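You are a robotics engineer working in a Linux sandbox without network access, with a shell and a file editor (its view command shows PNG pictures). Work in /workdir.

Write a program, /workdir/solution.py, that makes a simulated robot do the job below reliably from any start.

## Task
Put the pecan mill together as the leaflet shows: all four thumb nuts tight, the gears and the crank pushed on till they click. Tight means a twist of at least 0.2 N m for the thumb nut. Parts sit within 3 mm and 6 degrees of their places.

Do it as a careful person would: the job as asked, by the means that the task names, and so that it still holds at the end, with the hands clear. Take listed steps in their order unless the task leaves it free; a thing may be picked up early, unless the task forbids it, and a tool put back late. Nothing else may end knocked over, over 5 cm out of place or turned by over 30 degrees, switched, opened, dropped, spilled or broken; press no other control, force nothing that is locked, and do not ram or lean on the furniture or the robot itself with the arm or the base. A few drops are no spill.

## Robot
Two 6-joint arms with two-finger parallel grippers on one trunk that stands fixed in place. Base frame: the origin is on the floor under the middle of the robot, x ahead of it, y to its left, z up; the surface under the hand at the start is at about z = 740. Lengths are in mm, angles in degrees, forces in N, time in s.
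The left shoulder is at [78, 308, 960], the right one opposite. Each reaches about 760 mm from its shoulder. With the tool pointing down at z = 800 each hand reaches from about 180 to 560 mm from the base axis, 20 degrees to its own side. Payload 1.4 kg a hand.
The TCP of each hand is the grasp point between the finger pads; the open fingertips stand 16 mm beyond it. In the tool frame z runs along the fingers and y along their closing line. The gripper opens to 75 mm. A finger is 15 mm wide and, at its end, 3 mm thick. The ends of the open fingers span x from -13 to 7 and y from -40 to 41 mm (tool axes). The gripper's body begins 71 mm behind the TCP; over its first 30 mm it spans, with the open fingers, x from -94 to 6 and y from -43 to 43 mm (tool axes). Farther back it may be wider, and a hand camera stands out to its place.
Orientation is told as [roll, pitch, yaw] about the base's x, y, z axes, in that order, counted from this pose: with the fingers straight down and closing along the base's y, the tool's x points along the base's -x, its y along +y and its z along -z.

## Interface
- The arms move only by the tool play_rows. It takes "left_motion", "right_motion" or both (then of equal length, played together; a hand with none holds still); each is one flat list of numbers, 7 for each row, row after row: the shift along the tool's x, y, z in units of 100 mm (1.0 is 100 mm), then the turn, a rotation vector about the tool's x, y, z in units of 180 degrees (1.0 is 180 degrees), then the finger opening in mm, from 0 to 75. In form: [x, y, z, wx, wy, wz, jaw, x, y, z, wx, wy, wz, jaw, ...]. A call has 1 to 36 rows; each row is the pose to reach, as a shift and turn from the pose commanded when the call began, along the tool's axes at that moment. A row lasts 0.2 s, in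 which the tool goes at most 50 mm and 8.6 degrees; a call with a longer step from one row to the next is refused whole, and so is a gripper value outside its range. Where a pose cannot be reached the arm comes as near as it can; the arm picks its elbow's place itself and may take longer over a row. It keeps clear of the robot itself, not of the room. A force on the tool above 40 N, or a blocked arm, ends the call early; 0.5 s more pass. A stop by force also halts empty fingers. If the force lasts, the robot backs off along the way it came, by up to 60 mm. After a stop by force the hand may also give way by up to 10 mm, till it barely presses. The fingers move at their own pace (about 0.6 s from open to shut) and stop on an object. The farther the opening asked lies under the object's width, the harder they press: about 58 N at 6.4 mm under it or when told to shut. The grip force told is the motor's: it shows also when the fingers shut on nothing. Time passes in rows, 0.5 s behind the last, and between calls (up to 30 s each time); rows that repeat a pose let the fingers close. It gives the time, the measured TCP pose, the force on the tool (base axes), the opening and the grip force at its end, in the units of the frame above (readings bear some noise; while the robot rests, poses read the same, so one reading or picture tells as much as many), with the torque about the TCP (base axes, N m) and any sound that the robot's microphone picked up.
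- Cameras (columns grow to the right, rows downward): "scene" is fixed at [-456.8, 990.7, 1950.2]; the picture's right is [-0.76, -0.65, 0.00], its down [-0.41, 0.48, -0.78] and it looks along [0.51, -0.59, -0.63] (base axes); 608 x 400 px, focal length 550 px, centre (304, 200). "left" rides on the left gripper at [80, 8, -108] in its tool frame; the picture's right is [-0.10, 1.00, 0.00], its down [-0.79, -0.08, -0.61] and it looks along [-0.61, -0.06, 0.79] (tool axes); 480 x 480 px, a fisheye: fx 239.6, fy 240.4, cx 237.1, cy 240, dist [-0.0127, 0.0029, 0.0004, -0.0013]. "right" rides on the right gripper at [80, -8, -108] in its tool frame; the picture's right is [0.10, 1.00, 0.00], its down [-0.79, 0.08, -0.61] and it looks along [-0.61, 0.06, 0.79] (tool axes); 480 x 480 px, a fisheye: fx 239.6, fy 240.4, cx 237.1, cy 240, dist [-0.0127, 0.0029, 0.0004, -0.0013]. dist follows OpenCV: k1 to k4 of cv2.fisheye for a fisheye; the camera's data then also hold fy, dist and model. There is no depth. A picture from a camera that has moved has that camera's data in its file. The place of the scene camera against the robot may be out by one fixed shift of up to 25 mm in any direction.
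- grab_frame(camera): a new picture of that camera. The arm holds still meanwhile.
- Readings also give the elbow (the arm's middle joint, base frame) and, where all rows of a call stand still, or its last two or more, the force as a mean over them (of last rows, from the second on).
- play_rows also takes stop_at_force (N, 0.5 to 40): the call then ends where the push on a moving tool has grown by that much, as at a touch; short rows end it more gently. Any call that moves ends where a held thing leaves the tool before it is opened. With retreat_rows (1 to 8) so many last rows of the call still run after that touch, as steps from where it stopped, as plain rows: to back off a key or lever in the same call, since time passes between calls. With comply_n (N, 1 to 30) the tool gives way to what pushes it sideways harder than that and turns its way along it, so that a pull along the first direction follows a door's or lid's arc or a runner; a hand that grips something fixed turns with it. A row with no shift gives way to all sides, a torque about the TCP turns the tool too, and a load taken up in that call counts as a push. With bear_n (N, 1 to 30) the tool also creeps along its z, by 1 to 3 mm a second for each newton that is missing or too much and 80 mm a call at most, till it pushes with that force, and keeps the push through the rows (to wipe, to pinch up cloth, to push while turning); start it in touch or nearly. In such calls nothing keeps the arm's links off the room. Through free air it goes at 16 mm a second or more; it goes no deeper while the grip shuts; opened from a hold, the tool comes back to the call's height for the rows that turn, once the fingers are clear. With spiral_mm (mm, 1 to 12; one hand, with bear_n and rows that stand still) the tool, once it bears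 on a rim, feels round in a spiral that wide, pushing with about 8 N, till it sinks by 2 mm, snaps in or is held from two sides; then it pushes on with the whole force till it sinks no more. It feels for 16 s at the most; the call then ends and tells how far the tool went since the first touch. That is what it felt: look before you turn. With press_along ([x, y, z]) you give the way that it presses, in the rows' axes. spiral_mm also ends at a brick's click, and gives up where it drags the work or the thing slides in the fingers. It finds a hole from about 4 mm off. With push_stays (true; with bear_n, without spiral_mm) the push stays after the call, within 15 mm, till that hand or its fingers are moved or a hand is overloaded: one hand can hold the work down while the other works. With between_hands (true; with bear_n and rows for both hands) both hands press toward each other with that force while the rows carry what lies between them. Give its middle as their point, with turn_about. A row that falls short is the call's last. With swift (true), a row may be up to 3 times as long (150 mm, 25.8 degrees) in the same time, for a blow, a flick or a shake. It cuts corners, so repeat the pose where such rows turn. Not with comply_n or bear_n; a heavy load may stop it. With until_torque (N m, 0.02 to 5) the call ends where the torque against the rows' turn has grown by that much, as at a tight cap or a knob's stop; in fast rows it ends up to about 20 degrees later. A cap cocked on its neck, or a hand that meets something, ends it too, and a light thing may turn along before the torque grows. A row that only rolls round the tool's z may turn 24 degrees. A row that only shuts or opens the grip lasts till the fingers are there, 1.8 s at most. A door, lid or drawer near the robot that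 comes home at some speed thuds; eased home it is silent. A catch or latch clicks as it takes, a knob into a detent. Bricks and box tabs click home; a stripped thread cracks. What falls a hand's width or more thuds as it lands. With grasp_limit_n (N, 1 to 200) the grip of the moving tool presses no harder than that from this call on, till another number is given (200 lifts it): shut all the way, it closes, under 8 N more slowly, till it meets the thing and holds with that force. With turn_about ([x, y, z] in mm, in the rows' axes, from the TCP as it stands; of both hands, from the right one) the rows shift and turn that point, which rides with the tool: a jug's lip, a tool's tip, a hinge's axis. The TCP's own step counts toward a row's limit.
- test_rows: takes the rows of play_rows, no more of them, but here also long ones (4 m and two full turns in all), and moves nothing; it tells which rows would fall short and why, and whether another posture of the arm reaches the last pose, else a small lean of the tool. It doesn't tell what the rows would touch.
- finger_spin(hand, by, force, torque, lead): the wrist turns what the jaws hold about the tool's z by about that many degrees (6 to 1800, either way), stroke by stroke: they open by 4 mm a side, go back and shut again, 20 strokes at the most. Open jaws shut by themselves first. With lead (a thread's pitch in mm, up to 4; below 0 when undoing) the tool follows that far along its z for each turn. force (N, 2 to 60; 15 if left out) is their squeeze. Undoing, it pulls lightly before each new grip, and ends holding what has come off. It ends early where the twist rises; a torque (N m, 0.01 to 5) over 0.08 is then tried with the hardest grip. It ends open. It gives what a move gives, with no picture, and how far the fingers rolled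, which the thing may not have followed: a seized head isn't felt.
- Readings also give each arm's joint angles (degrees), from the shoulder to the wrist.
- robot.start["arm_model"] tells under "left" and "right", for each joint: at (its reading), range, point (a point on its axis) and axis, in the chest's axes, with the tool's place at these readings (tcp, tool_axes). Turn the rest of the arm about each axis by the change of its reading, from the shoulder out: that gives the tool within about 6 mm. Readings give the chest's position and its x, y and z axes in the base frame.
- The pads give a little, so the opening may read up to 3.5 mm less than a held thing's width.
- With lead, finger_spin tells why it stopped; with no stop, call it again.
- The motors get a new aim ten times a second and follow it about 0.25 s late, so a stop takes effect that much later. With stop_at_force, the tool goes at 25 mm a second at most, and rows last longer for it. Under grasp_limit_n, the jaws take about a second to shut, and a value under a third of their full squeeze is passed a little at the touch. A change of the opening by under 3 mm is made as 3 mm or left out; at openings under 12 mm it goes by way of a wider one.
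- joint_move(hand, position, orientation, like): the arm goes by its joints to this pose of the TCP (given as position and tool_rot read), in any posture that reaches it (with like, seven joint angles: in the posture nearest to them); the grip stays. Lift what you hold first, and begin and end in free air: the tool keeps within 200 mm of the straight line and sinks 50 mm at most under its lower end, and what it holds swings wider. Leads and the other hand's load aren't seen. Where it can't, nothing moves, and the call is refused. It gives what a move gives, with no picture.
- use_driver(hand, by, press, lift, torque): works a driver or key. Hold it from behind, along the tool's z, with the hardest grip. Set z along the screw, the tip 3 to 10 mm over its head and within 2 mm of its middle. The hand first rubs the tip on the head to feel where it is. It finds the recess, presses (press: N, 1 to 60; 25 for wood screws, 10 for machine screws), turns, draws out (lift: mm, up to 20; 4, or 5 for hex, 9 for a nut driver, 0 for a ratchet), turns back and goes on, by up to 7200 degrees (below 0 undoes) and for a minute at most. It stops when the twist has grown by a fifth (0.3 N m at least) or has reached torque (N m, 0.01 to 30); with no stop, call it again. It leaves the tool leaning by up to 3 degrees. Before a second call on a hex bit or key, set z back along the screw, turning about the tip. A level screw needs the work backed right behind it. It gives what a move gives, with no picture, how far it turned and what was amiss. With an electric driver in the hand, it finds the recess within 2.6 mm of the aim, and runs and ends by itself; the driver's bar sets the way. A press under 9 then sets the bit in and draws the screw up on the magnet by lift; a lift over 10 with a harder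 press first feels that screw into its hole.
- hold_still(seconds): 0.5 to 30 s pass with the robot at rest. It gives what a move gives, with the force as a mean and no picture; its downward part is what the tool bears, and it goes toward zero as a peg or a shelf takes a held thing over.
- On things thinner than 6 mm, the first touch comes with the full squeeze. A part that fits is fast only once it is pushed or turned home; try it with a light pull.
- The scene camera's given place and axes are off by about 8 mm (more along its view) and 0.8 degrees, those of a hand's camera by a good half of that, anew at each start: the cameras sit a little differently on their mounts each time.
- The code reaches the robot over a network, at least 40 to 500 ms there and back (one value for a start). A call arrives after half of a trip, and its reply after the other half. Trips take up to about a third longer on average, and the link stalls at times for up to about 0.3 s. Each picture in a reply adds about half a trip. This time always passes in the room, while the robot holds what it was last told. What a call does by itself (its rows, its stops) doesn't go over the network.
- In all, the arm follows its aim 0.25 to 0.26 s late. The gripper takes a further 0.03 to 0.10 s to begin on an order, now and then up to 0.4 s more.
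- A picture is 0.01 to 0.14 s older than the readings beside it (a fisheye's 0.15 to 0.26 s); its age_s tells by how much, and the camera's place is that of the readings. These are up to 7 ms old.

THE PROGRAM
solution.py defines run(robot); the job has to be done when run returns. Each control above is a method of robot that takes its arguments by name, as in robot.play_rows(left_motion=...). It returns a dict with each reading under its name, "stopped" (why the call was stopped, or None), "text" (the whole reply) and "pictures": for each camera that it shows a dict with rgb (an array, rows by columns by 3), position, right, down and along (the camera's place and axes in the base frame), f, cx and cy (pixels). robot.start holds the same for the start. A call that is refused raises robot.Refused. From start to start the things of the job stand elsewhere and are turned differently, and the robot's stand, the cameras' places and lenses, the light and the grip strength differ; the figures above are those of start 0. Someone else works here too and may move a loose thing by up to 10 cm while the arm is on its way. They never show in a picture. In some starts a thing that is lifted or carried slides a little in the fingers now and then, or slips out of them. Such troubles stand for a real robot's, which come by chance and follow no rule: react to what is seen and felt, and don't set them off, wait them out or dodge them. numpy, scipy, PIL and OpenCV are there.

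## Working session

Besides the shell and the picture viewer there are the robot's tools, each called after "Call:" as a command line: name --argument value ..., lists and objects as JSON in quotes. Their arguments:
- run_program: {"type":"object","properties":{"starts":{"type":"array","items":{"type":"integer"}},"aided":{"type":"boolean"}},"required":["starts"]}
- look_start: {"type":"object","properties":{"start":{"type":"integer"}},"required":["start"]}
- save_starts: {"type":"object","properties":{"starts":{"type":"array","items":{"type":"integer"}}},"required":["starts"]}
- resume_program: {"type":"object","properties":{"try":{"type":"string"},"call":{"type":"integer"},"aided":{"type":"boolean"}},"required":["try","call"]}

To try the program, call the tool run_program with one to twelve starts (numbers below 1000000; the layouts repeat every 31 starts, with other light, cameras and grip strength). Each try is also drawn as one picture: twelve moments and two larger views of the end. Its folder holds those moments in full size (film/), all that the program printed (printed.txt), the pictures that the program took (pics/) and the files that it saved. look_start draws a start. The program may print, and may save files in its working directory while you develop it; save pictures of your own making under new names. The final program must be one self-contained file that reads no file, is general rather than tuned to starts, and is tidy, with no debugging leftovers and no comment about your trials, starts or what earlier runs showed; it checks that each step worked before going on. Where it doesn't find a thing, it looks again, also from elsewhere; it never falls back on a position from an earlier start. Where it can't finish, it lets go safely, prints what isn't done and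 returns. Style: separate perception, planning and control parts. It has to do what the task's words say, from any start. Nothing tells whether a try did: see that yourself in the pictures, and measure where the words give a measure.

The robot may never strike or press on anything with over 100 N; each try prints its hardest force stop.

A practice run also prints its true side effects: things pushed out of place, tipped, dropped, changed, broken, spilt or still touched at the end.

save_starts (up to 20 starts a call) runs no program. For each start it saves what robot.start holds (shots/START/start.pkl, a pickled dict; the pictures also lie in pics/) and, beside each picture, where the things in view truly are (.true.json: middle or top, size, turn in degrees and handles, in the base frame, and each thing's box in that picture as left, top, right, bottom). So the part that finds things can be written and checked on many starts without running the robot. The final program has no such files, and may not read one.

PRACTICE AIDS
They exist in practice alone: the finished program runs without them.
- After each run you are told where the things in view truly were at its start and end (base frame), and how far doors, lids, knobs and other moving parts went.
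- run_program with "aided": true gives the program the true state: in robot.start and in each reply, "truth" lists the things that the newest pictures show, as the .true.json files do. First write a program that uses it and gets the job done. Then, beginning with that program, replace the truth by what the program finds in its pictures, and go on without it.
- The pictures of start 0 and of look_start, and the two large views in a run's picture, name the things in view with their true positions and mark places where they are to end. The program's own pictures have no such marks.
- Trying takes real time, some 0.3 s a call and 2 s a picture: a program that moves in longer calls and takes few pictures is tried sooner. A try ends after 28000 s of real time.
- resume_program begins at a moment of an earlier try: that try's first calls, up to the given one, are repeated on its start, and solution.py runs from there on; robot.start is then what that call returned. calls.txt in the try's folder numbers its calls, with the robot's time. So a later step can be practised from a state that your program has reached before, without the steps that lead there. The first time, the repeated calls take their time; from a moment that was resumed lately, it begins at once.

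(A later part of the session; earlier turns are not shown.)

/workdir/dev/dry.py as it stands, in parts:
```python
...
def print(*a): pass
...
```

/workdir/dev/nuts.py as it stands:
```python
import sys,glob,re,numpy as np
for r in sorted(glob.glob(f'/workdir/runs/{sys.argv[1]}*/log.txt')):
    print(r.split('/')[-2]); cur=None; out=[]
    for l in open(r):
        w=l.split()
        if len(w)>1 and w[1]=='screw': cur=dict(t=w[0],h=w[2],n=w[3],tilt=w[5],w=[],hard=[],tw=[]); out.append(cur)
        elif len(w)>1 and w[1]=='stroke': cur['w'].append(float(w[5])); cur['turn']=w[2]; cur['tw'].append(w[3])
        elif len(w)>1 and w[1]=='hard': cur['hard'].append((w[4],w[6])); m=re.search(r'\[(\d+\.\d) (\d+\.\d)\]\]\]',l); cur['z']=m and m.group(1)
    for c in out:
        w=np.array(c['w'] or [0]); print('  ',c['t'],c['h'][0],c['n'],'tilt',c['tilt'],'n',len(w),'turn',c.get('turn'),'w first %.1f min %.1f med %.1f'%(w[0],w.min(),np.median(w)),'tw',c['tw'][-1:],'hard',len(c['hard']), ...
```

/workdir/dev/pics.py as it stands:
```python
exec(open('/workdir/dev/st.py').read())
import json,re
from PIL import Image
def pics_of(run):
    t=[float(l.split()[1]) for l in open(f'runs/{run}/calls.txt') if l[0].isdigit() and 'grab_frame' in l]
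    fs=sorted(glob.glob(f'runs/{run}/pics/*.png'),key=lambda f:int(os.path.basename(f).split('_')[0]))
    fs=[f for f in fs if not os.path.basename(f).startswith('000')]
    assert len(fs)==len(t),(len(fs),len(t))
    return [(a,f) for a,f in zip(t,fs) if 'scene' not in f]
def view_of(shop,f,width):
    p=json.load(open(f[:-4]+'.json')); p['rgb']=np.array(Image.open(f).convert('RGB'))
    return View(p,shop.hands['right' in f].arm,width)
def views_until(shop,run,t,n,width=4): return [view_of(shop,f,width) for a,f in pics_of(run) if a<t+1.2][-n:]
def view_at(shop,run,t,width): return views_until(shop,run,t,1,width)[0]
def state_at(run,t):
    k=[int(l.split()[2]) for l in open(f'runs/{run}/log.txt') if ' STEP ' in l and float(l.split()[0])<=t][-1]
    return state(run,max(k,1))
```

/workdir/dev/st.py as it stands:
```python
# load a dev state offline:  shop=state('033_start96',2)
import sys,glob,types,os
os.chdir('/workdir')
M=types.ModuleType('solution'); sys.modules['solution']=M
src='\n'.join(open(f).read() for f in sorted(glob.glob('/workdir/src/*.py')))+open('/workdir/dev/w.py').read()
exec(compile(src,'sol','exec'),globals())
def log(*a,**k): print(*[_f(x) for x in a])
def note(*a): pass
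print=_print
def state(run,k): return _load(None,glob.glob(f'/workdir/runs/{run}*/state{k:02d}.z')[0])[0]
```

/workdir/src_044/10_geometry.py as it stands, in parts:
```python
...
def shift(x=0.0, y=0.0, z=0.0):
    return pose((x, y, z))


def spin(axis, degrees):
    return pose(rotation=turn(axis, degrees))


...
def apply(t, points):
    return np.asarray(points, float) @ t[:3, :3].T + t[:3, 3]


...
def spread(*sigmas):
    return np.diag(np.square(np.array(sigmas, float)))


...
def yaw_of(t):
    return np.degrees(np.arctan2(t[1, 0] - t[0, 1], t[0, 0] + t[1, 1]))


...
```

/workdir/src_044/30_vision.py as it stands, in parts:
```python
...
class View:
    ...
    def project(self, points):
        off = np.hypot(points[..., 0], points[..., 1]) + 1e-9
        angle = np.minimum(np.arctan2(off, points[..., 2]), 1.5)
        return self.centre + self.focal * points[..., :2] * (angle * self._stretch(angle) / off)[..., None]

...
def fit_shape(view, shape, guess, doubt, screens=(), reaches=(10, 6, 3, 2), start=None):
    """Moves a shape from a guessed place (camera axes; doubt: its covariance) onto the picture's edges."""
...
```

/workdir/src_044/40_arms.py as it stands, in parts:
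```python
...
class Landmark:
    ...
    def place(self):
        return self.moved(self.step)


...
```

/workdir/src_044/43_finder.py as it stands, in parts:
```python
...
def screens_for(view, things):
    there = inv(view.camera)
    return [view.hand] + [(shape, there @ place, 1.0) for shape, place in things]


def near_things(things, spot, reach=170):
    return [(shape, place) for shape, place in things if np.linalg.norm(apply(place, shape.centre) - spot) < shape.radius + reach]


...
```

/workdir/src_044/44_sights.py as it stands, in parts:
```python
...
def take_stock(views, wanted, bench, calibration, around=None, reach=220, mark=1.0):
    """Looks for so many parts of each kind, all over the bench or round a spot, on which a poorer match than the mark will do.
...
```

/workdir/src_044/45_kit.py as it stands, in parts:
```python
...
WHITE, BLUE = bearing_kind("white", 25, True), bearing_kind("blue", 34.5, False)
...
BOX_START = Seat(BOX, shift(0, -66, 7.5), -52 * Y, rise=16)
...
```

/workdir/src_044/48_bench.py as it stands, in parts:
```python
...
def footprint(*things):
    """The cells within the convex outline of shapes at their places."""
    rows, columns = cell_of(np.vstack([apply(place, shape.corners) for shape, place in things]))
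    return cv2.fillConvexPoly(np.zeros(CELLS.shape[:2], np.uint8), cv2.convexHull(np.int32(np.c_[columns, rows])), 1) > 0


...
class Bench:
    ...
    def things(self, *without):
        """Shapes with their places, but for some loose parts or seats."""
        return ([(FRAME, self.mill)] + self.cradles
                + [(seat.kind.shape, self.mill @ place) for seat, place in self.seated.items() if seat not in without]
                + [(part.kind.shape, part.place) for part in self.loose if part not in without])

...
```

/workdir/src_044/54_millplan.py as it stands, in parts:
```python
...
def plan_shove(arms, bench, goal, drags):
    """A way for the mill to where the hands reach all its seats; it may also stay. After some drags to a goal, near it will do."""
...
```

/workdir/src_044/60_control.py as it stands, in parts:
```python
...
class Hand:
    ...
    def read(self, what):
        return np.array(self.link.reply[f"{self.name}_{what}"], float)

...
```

View /workdir/v/a.jpg

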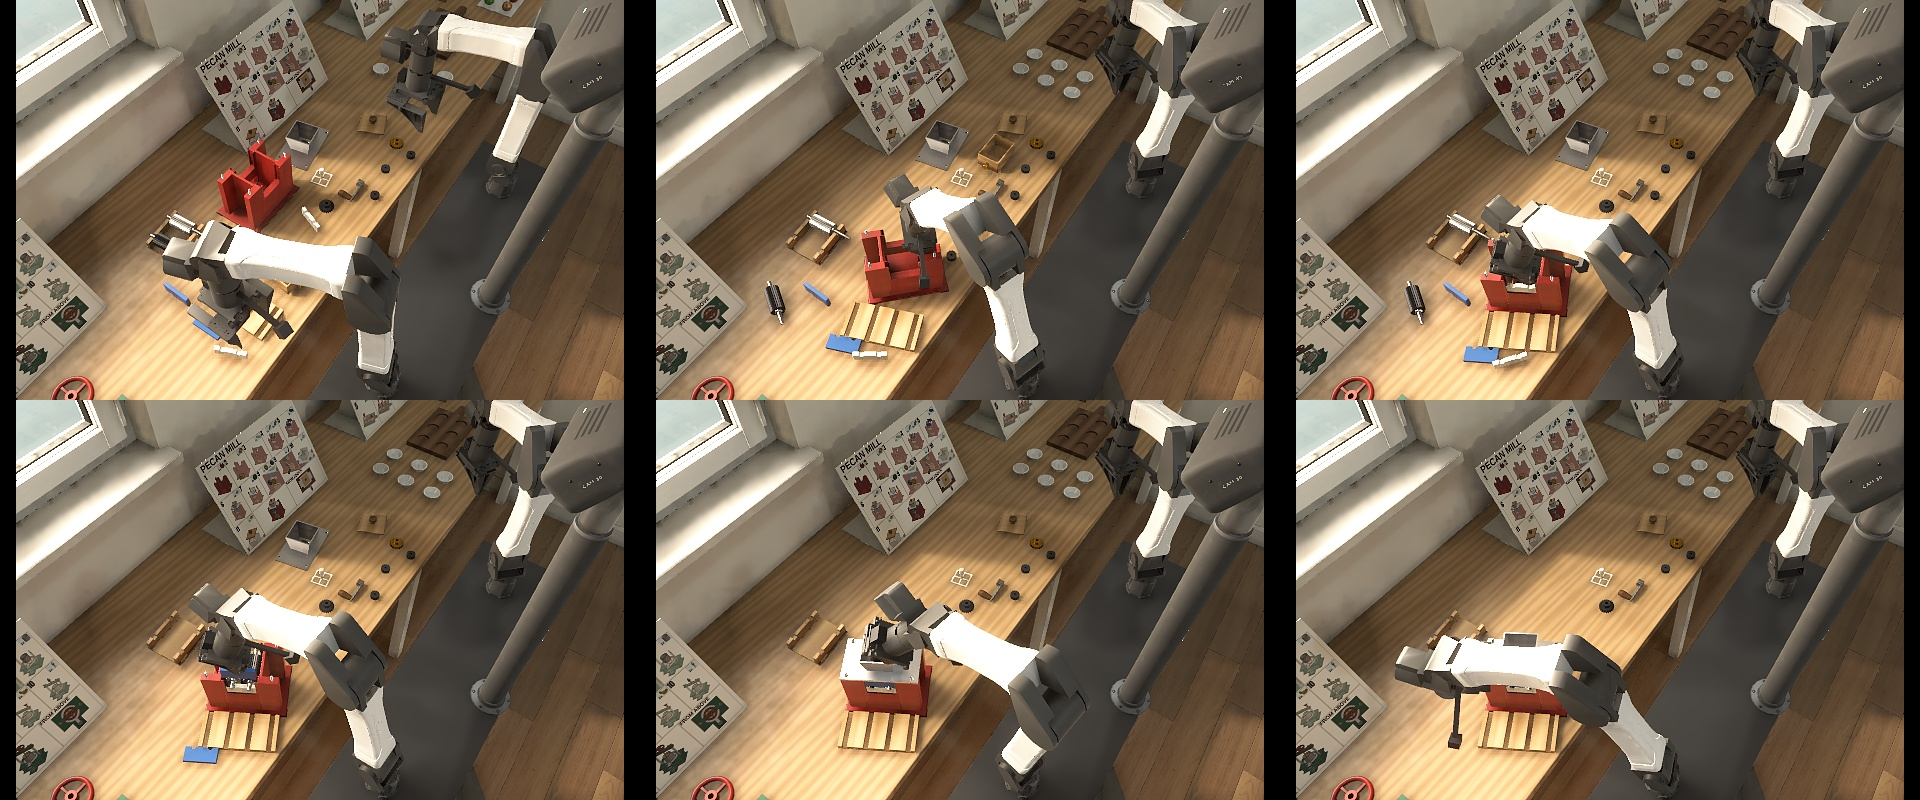

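```bash
cd /workdir; cat > /tmp/a.py <<'E'
exec(open('/workdir/dev/pics.py').read())
ims=[]
for run,k in (('044_start156',1),('044_start156',3),('044_start156',4),('044_start155',2),('044_start158',2),('044_start159',2)):
  shop=state(run,k); b=shop.bench
  im=np.zeros(b.covered.shape+(3,),np.uint8); im[b.top]=(40,60,80); im[b.covered]=(200,200,200)
  for t in b.things(): im[footprint(t)]=im[footprint(t)]//2+np.uint8((0,0,120))
  ims.append(cv2.resize(im[::-1,::-1],None,fx=2,fy=2,interpolation=cv2.INTER_NEAREST))
cv2.imwrite('v/a.png',np.vstack([np.hstack(ims[:2]),np.hstack(ims[2:4]),np.hstack(ims[4:])]))
shop=state('044_start156',3); b=shop.bench; b.shunned.append(b.mill); b.seated[BOX_START]=BOX_START.place
import time; t=time.time()
old=shoves
def shoves(bench,goals,covered):
    r=list(old(bench,goals,covered)); print('shoves',covered.any(),len(r)); return r
s=plan_shove(shop.arms,b,None,0); print(s.way[-1][:2,3],yaw_of(s.way[-1]),time.time()-t)
E
python3 /tmp/a.py
```

```text
shoves True 0
shoves True 0
shoves False 248
[465. 250.] 29.99999999996998 8.893644094467163
```

View /workdir/v/a.png

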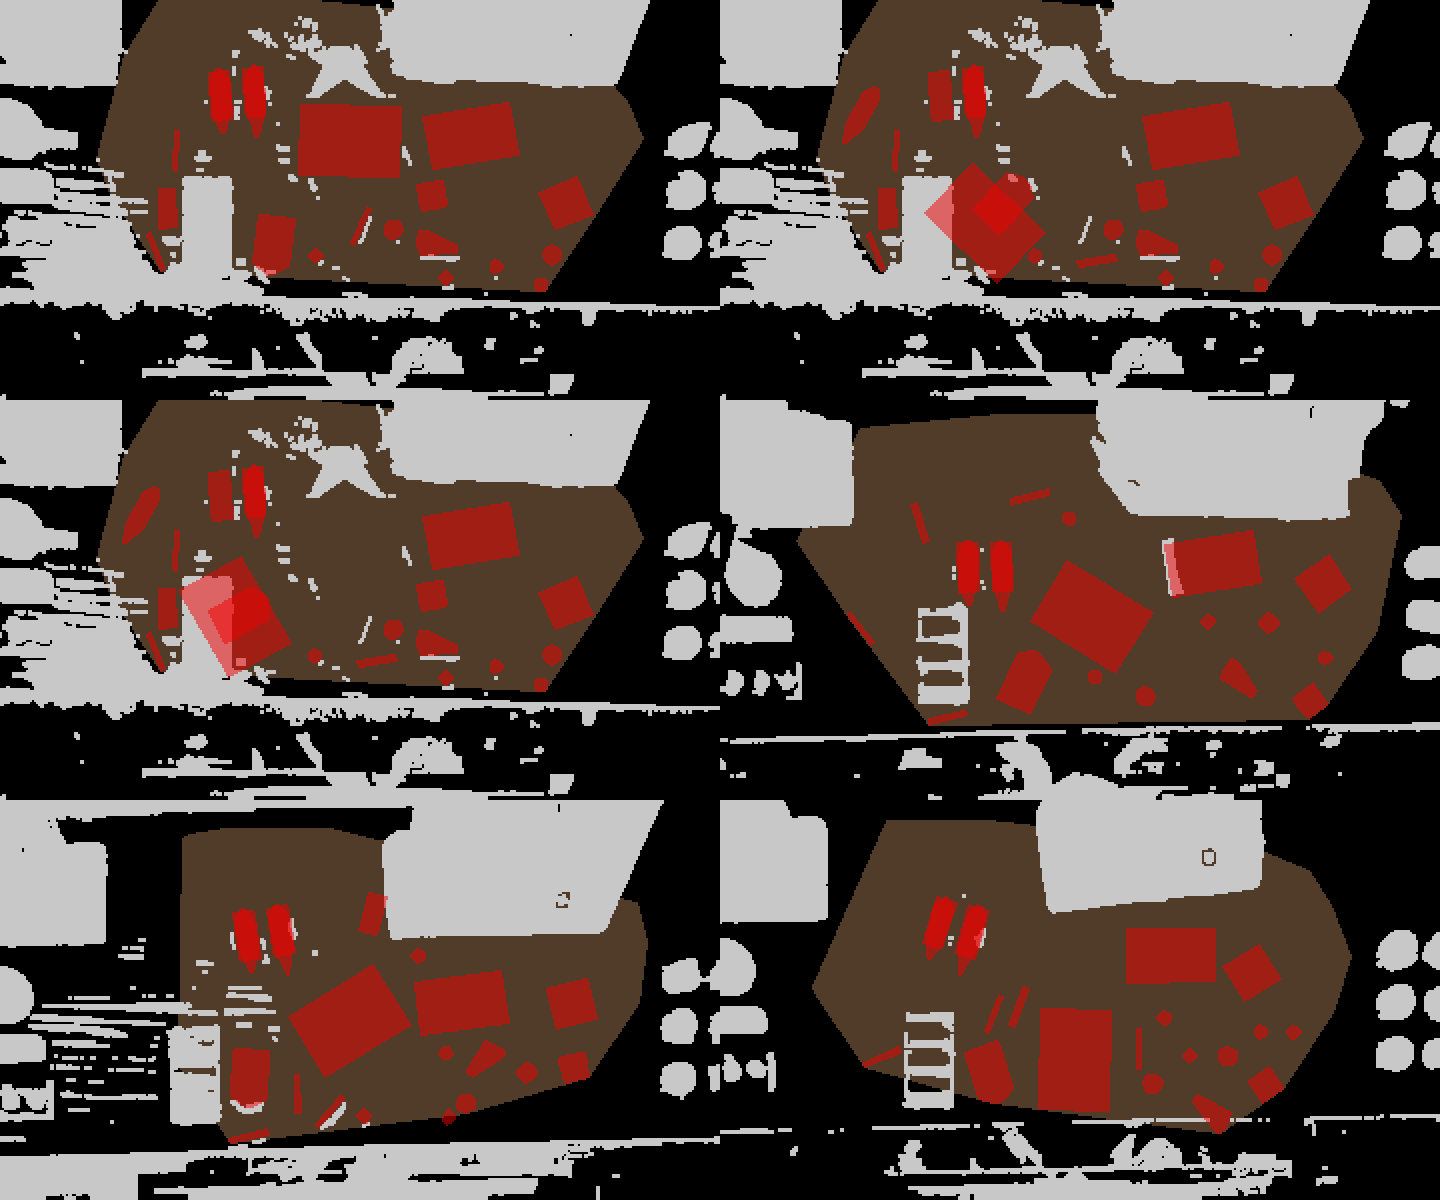

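```bash
cd /workdir; cat > /tmp/b.py <<'E'
exec(open('/workdir/dev/pics.py').read())
import multiprocessing as mp
C=[('042_start139',399,'blue',(458.8,161.4)),('043_start143',1092,'white',(619.7,462.9)),('043_start144',468,'white',(293.2,40.2)),('043_start148',803,'white',(513.3,264.1)),('043_start148',1260,'white',(515.7,264.4)),('043_start148',2394,'blue',(570.1,68.3)),('043_start150',1856,'blue',(631,120)),('044_start156',899,'white',(381.6,421.8)),('044_start157',614,'white',(234.9,319.4)),('044_start157',693,'white',(248,252.3))]
def case(c):
    run,t,col,xy=c; shop=state_at(run,t); kind=WHITE if col=='white' else BLUE; b=shop.bench
    b.loose=[p for p in b.loose if p.kind is not kind or np.linalg.norm(p.place[:2,3]-xy)>150]
    views=views_until(shop,run,t,7); spot=np.r_[xy,750]
    f=take_stock(views,{kind:1},b,shop.calibration,spot,70,0.8)[0]
    if not f: return run,t,None
    f=f[0]; h=kind.shape.corners[:,2].max(); flip=shift(z=h)@spin(X,180)
    out=[]; ims=[]
    for view,fit in f.sightings:
        scr=screens_for(view,near_things(b.things(),spot))
        d=spread(1,1,1,1,1,1)
        a,c=[fit_shape(view,kind.shape,fit.place@T,d,scr,(3,2)) for T in (np.eye(4),flip)]
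        out.append((round(a.score,2),round(c.score,2),int(np.linalg.norm(fit.place[:3,3]))))
        u,v=view.project(apply(fit.place,kind.shape.centre)[None])[0].astype(int)
        ims.append(cv2.resize(np.pad(view.rgb,((60,60),(60,60),(0,0)))[v:v+120,u:u+120,::-1],None,fx=2,fy=2,interpolation=cv2.INTER_CUBIC))
    while len(ims)<5: ims.append(ims[0]*0)
    return run,t,f.place[:3,2].round(),out,np.hstack(ims)
with mp.Pool(2) as p: R=p.map(case,C,1)
for r in R: print(*r[:4])
I=[r[4] for r in R if len(r)>4]; I+=[I[0]*0]*(len(I)%2)
cv2.imwrite('v/a.jpg',np.hstack([np.vstack(I[:len(I)//2]),np.vstack(I[len(I)//2:])]))
E
OMP_NUM_THREADS=1 python3 /tmp/b.py; python3 dev/nuts.py 044; sed -n '/^def fit_shape/,/^def likely_shifts/p;/^def edge/,/^def /p' src/30_vision.py | head -90
```

```text
042_start139 399 [-0.  0.  1.] [(np.float64(0.86), np.float64(0.73), 182), (np.float64(0.85), np.float64(0.74), 199), (np.float64(0.79), np.float64(0.64), 204), (np.float64(0.32), np.float64(0.3), 196), (np.float64(0.88), np.float64(0.75), 309)]
043_start143 1092 [-0. -0.  1.] [(np.float64(0.88), np.float64(0.77), 205), (np.float64(0.89), np.float64(0.76), 206), (np.float64(0.84), np.float64(0.74), 204), (np.float64(0.83), np.float64(0.77), 204), (np.float64(0.76), np.float64(0.65), 295)]
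043_start144 468 [-0. -0.  1.] [(np.float64(0.68), np.float64(0.56), 180), (np.float64(0.78), np.float64(0.67), 206), (np.float64(0.75), np.float64(0.65), 207), (np.float64(0.71), np.float64(0.61), 209), (np.float64(0.71), np.float64(0.58), 305)]
043_start148 803 [-0.  0.  1.] [(np.float64(0.85), np.float64(0.73), 206), (np.float64(0.82), np.float64(0.73), 202), (np.float64(0.79), np.float64(0.71), 310), (np.float64(0.88), np.float64(0.79), 173), (np.float64(0.72), np.float64(0.66), 366)]
043_start148 1260 [-0.  0.  1.] [(np.float64(0.9), np.float64(0.76), 202), (np.float64(0.78), np.float64(0.72), 200), (np.float64(0.8), np.float64(0.75), 367), (np.float64(0.77), np.float64(0.73), 368), (np.float64(0.85), np.float64(0.8), 170)]
043_start148 2394 [ 0. -0.  1.] [(np.float64(0.51), np.float64(0.44), 164), (np.float64(0.51), np.float64(0.47), 192), (np.float64(0.46), np.float64(0.41), 193), (np.float64(0.66), np.float64(0.59), 196), (np.float64(0.67), np.float64(0.6), 357)]
043_start150 1856 [0. 0. 1.] [(np.float64(0.83), np.float64(0.68), 173), (np.float64(0.8), np.float64(0.67), 206), (np.float64(0.81), np.float64(0.72), 370), (np.float64(0.89), np.float64(0.79), 372)]
044_start156 899 [ 0. -0.  1.] [(np.float64(0.87), np.float64(0.82), 194), (np.float64(0.71), np.float64(0.7), 297), (np.float64(0.78), np.float64(0.72), 305), (np.float64(0.71), np.float64(0.68), 308), (np.float64(0.72), np.float64(0.67), 344)]
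044_start157 614 [0. 0. 1.] [(np.float64(0.89), np.float64(0.88), 167), (np.float64(0.78), np.float64(0.82), 304), (np.float64(0.68), np.float64(0.66), 306), (np.float64(0.73), np.float64(0.71), 369), (np.float64(0.09), np.float64(0.14), 141)]
044_start157 693 [-0.  0.  1.] [(np.float64(0.7), np.float64(0.88), 173), (np.float64(0.62), np.float64(0.78), 169), (np.float64(0.61), np.float64(0.77), 172), (np.float64(0.65), np.float64(0.83), 174), (np.float64(0.85), np.float64(0.99), 249)]
044_start155
   1383 l 5 tilt 40 n 79 turn 6.6 w first 24.8 min 24.5 med 25.2 tw ['0.18'] hard 2 0.08 0.45 24.1 895.0
   1791 r 12 tilt 30 n 29 turn 6.6 w first 25.9 min 24.5 med 25.5 tw ['0.14'] hard 1 0.49 24.1 895.0
   2102 l 10 tilt 40 n 32 turn 6.0 w first 25.9 min 24.5 med 25.4 tw ['0.18'] hard 4 -0.14 0.38 0.36 24.1 895.0
044_start156
   1726 l 12 tilt 30 n 27 turn 6.2 w first 24.8 min 24.8 med 25.4 tw ['0.22'] hard 2 0.26 0.5 25.6 895.0
   2001 l 9 tilt 10 n 37 turn 6.2 w first 25.4 min 24.8 med 25.6 tw ['0.28'] hard 2 0.32 0.55 24.1 895.0
   2332 l 12 tilt 30 n 27 turn 6.2 w first 25.6 min 24.8 med 25.6 tw ['0.23'] hard 4 0.18 0.34 0.59 24.1 895.0
   2673 l 4 tilt 20 n 99 turn 6.2 w first 26.0 min 24.6 med 25.4 tw ['0.16'] hard 1 0.57 24.6 895.0
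044_start157
   5006 l 11 tilt 10 n 30 turn 6.2 w first 24.9 min 24.7 med 25.8 tw ['0.24'] hard 5 0.28 0.33 0.45 23.9 895.0
   5333 l 12 tilt 0 n 24 turn 5.5 w first 25.6 min 24.7 med 25.7 tw ['0.12'] hard 4 0.29 0.39 0.35 25.8 895.0
   5733 l 11 tilt 10 n 29 turn 5.2 w first 26.4 min 22.2 med 25.5 tw ['None'] hard 5 0.18 0.19 0.57 24.3 898.0
044_start158
   3039 l 12 tilt 30 n 27 turn 6.2 w first 24.9 min 24.9 med 25.7 tw ['0.25'] hard 2 0.38 0.6 26.0 895.0
   3393 r 6 tilt 40 n 58 turn 6.0 w first 25.1 min 24.4 med 25.5 tw ['0.14'] hard 2 0.31 0.56 24.6 895.0
044_start159
   1047 r 9 tilt 10 n 37 turn 6.2 w first 24.8 min 24.5 med 25.5 tw ['0.33'] hard 2 0.32 0.53 23.8 895.0
   1376 r 12 tilt 30 n 27 turn 6.0 w first 24.5 min 23.8 med 25.2 tw ['None'] hard 2 0.29 0.51 23.8 895.0
   1696 l 9 tilt 10 n 37 turn 6.2 w first 25.9 min 24.5 med 25.5 tw ['0.15'] hard 2 0.4 0.69 25.5 895.0
   2030 l 12 tilt 30 n 29 turn 6.6 w first 25.9 min 24.5 med 25.5 tw ['0.15'] hard 1 0.42 24.1 895.0
044_start160
   935 l 9 tilt 10 n 37 turn 6.2 w first 25.9 min 24.8 med 25.9 tw ['0.14'] hard 2 0.4 0.45 25.5 895.0
   1281 l 12 tilt 30 n 28 turn 6.4 w first 25.9 min 24.8 med 25.7 tw ['0.21'] hard 2 0.3 0.52 25.5 895.0
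   1582 l 9 tilt 10 n 37 turn 6.2 w first 25.2 min 24.8 med 25.9 tw ['0.32'] hard 2 0.26 0.44 24.4 895.0
   1921 l 12 tilt 30 n 27 turn 6.2 w first 25.2 min 24.8 med 25.9 tw ['0.22'] hard 3 0.24 0.4 0.61 24.1 895.0
044_start161
   1969 l 5 tilt 40 n 75 turn 6.2 w first 26.0 min 24.8 med 25.8 tw ['0.18'] hard 3 0.3 0.2 0.53 24.7 895.0
   2420 r 11 tilt 30 n 30 turn 6.2 w first 24.8 min 24.8 med 25.8 tw ['0.24'] hard 2 0.07 0.42 24.2 895.0
   2770 l 11 tilt 40 n 30 turn 6.2 w first 25.7 min 24.8 med 25.8 tw ['0.19'] hard 2 0.34 0.52 24.1 895.0
   3094 r 12 tilt 30 n 29 turn 6.6 w first 25.4 min 24.8 med 25.6 tw ['0.16'] hard 2 0.34 0.39 24.1 895.0
044_start162
   1312 l 4 tilt 20 n 100 turn 6.2 w first 25.9 min 24.6 med 25.7 tw ['0.16'] hard 4 0.33 0.29 0.35 24.3 895.0
   1679 l 4 tilt 20 n 1 turn 5.6 w first 24.6 min 24.6 med 24.6 tw ['0.2'] hard 1 0.61 24.6 895.0
   1764 l 12 tilt 30 n 27 turn 6.2 w first 25.9 min 24.8 med 25.4 tw ['0.18'] hard 1 0.55 24.6 895.0
   2090 l 9 tilt 10 n 5 turn 0.8 w first 24.8 min 23.2 med 23.5 tw ['0.05'] hard 0   None
   2147 l 9 tilt 10 n 36 turn 6.5 w first 23.5 min 22.1 med 25.5 tw ['None'] hard 2 0.35 0.54 25.9 895.0
   2466 l 12 tilt 30 n 28 turn 6.4 w first 25.9 min 24.8 med 25.9 tw ['0.23'] hard 1 0.57 24.3 895.0
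044_start163
   1289 l 11 tilt 30 n 29 turn 6.0 w first 24.6 min 24.6 med 25.7 tw ['0.15'] hard 2 0.27 0.44 25.7 895.0
   1596 r 5 tilt 40 n 73 turn 6.1 w first 25.7 min 24.6 med 25.7 tw ['0.15'] hard 2 0.37 0.49 25.7 895.0
   2022 l 12 tilt 30 n 28 turn 6.4 w first 25.7 min 24.6 med 25.7 tw ['0.14'] hard 1 0.43 24.2 895.0
   2358 r 11 tilt 40 n 30 turn 6.0 w first 25.0 min 23.8 med 25.7 tw ['None'] hard 2 0.3 0.4 26.1 895.0
044_start164
044_start165
   1067 l 12 tilt 10 n 27 turn 6.2 w first 24.8 min 24.5 med 25.5 tw ['0.25'] hard 3 0.17 0.31 0.46 23.8 895.0
   1370 l 12 tilt 0 n 27 turn 6.2 w first 25.9 min 24.5 med 25.5 tw ['0.18'] hard 2 0.26 0.45 25.5 895.0
   1681 l 11 tilt 10 n 29 turn 6.0 w first 24.8 min 24.5 med 25.5 tw ['0.17'] hard 3 0.28 0.23 0.53 23.8 895.0
   1967 l 9 tilt 10 n 4 turn 0.7 w first 23.1 min 23.1 med 23.1 tw ['-0.02'] hard 0   None
   2019 l 9 tilt 10 n 37 turn 6.7 w first 24.8 min 22.4 med 25.9 tw ['None'] hard 2 0.22 0.43 24.1 895.0
044_start166
   1190 l 5 tilt 40 n 74 turn 6.2 w first 26.0 min 24.6 med 25.8 tw ['0.22'] hard 3 0.28 0.26 0.52 24.1 895.0
   1584 r 12 tilt 30 n 27 turn 6.2 w first 24.9 min 24.9 med 25.5 tw ['0.17'] hard 2 0.34 0.47 24.1 895.0
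   1892 l 12 tilt 0 n 27 turn 6.2 w first 25.2 min 24.4 med 25.5 tw ['0.18'] hard 3 0.31 0.22 0.49 23.8 895.0
   2201 l 11 tilt 0 n 29 turn 6.0 w first 24.4 min 24.4 med 25.8 tw ['0.16'] hard 3 0.17 0.36 0.47 23.8 895.0
def edge_geometry(view, place, points, tangents):
    """Pixels of edge points, the edges' normals there, and how a step of the shape moves them along these."""
    seen = apply(place, points)
    pixels = view.project(seen)
    rates = np.stack([(view.project(seen + 0.01 * place[:3, k]) - pixels) / 0.01 for k in range(3)], axis=-1)
    along = unit(np.einsum("nij,nj->ni", rates, tangents))
    normals = np.c_[-along[:, 1], along[:, 0]]
    pull = np.einsum("ni,nij->nj", normals, rates)
    return pixels, normals, np.c_[pull, np.radians(1) * np.cross(points, pull)]


def edge_strength(view, pixels, normals, reach):
def fit_shape(view, shape, guess, doubt, screens=(), reaches=(10, 6, 3, 2), start=None):
    """Moves a shape from a guessed place (camera axes; doubt: its covariance) onto the picture's edges."""
    place = guess if start is None else start
    prior = np.linalg.inv(doubt)
    for reach in reaches:
        points, tangents = visible_edges(view, shape, place, screens)
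        if len(points) < 8:
            return Fit(guess, 0.0, 0, np.zeros((6, 6)))
        pixels, normals, rates = edge_geometry(view, place, points, tangents)
        offsets, weights = find_edges(view, pixels, normals, reach)
        drift, step = pose_step(inv(guess) @ place), np.zeros(6)
        trust = min(1.0, 40 / len(points))
        for width in np.geomspace(0.6 * reach, max(0.5, 0.2 * reach), 6):
            misses = offsets - (rates @ step)[:, None]
            votes = weights * np.exp(-0.5 * (misses / width) ** 2)
            votes /= votes.sum(axis=1, keepdims=True) + 0.2
            scale = trust / (0.6 * width) ** 2
            info = scale * rates.T @ (rates * votes.sum(axis=1)[:, None])
            step += np.linalg.solve(info + prior, scale * rates.T @ (votes * misses).sum(axis=1) - prior @ (drift + step))
        place = place @ step_pose(step)
    misses = offsets - (rates @ step)[:, None]
    score = np.mean(np.max(np.minimum(weights, 1) * np.exp(-0.5 * (misses / 0.8) ** 2), axis=1))
    return Fit(place, score, len(points), info)


def silhouette(view, shape, place, pieces=None):
    """The part of the picture that a shape, or some pieces of it, cover."""
    mask = np.zeros(tuple(view.size[::-1]), np.uint8)
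    for piece in shape.pieces if pieces is None else pieces:
        if len(piece.corners):
            points = apply(place, np.vstack([piece.corners, piece.edges.mean(axis=1)]))
            if points[:, 2].min() > 5:
                cv2.fillConvexPoly(mask, cv2.convexHull(np.round(8 * view.project(points)).astype(np.int32)), 1, shift=3)
    return mask


def swing(view, place, shape, by):
    """The place that a shape has if the camera is turned till it shows so many pixels farther."""
    ray = unit(apply(place, shape.centre))
    aim = view.rays(view.project(ray) + by)
    return pose(rotation=Rotation.from_rotvec(np.cross(ray, aim)).as_matrix()) @ place


def slide_onto(view, shape, place, evidence, reach):
    """Slides a shape across the picture to where it covers the most evidence (1 for it, -1 against it)."""
    mask = silhouette(view, shape, place)
    x, y, w, h = cv2.boundingRect(mask)
    if not w:
        return place, 0.0
    window = cv2.getRectSubPix(evidence, (w + 2 * reach, h + 2 * reach), (x + (w - 1) / 2, y + (h - 1) / 2))
    _, best, _, at = cv2.minMaxLoc(cv2.matchTemplate(window, np.float32(mask[y:y + h, x:x + w]), cv2.TM_CCORR))
    return swing(view, place, shape, np.array(at) - reach), best


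def contrast_maps(rgb):
    """For eight directions, how surely each pixel lies on an edge across that direction."""
    level = 0.5 * np.linalg.norm(rgb, axis=2) + 40
    across, down = [cv2.Sobel(rgb, -1, *axis, scale=0.25) for axis in ((1, 0), (0, 1))]
    xx, xy, yy = [np.sum(a * b, axis=2) / level ** 2 for a, b in ((across, across), (across, down), (down, down))]
    along = [c * c * xx + 2 * c * s * xy + s * s * yy for c, s in circle(1, 0, 8, arc=(0, 180))[:-1, :2]]
    maps = np.sqrt(np.maximum(np.float32(along), 0))
    return [cv2.GaussianBlur(m, (0, 0), 1.0) for m in np.clip((maps - np.roll(maps, 4, axis=0) - 0.02) / 0.15, 0, 1)]


def likely_shifts(view, shape, place, screens, reach, count=3):
```

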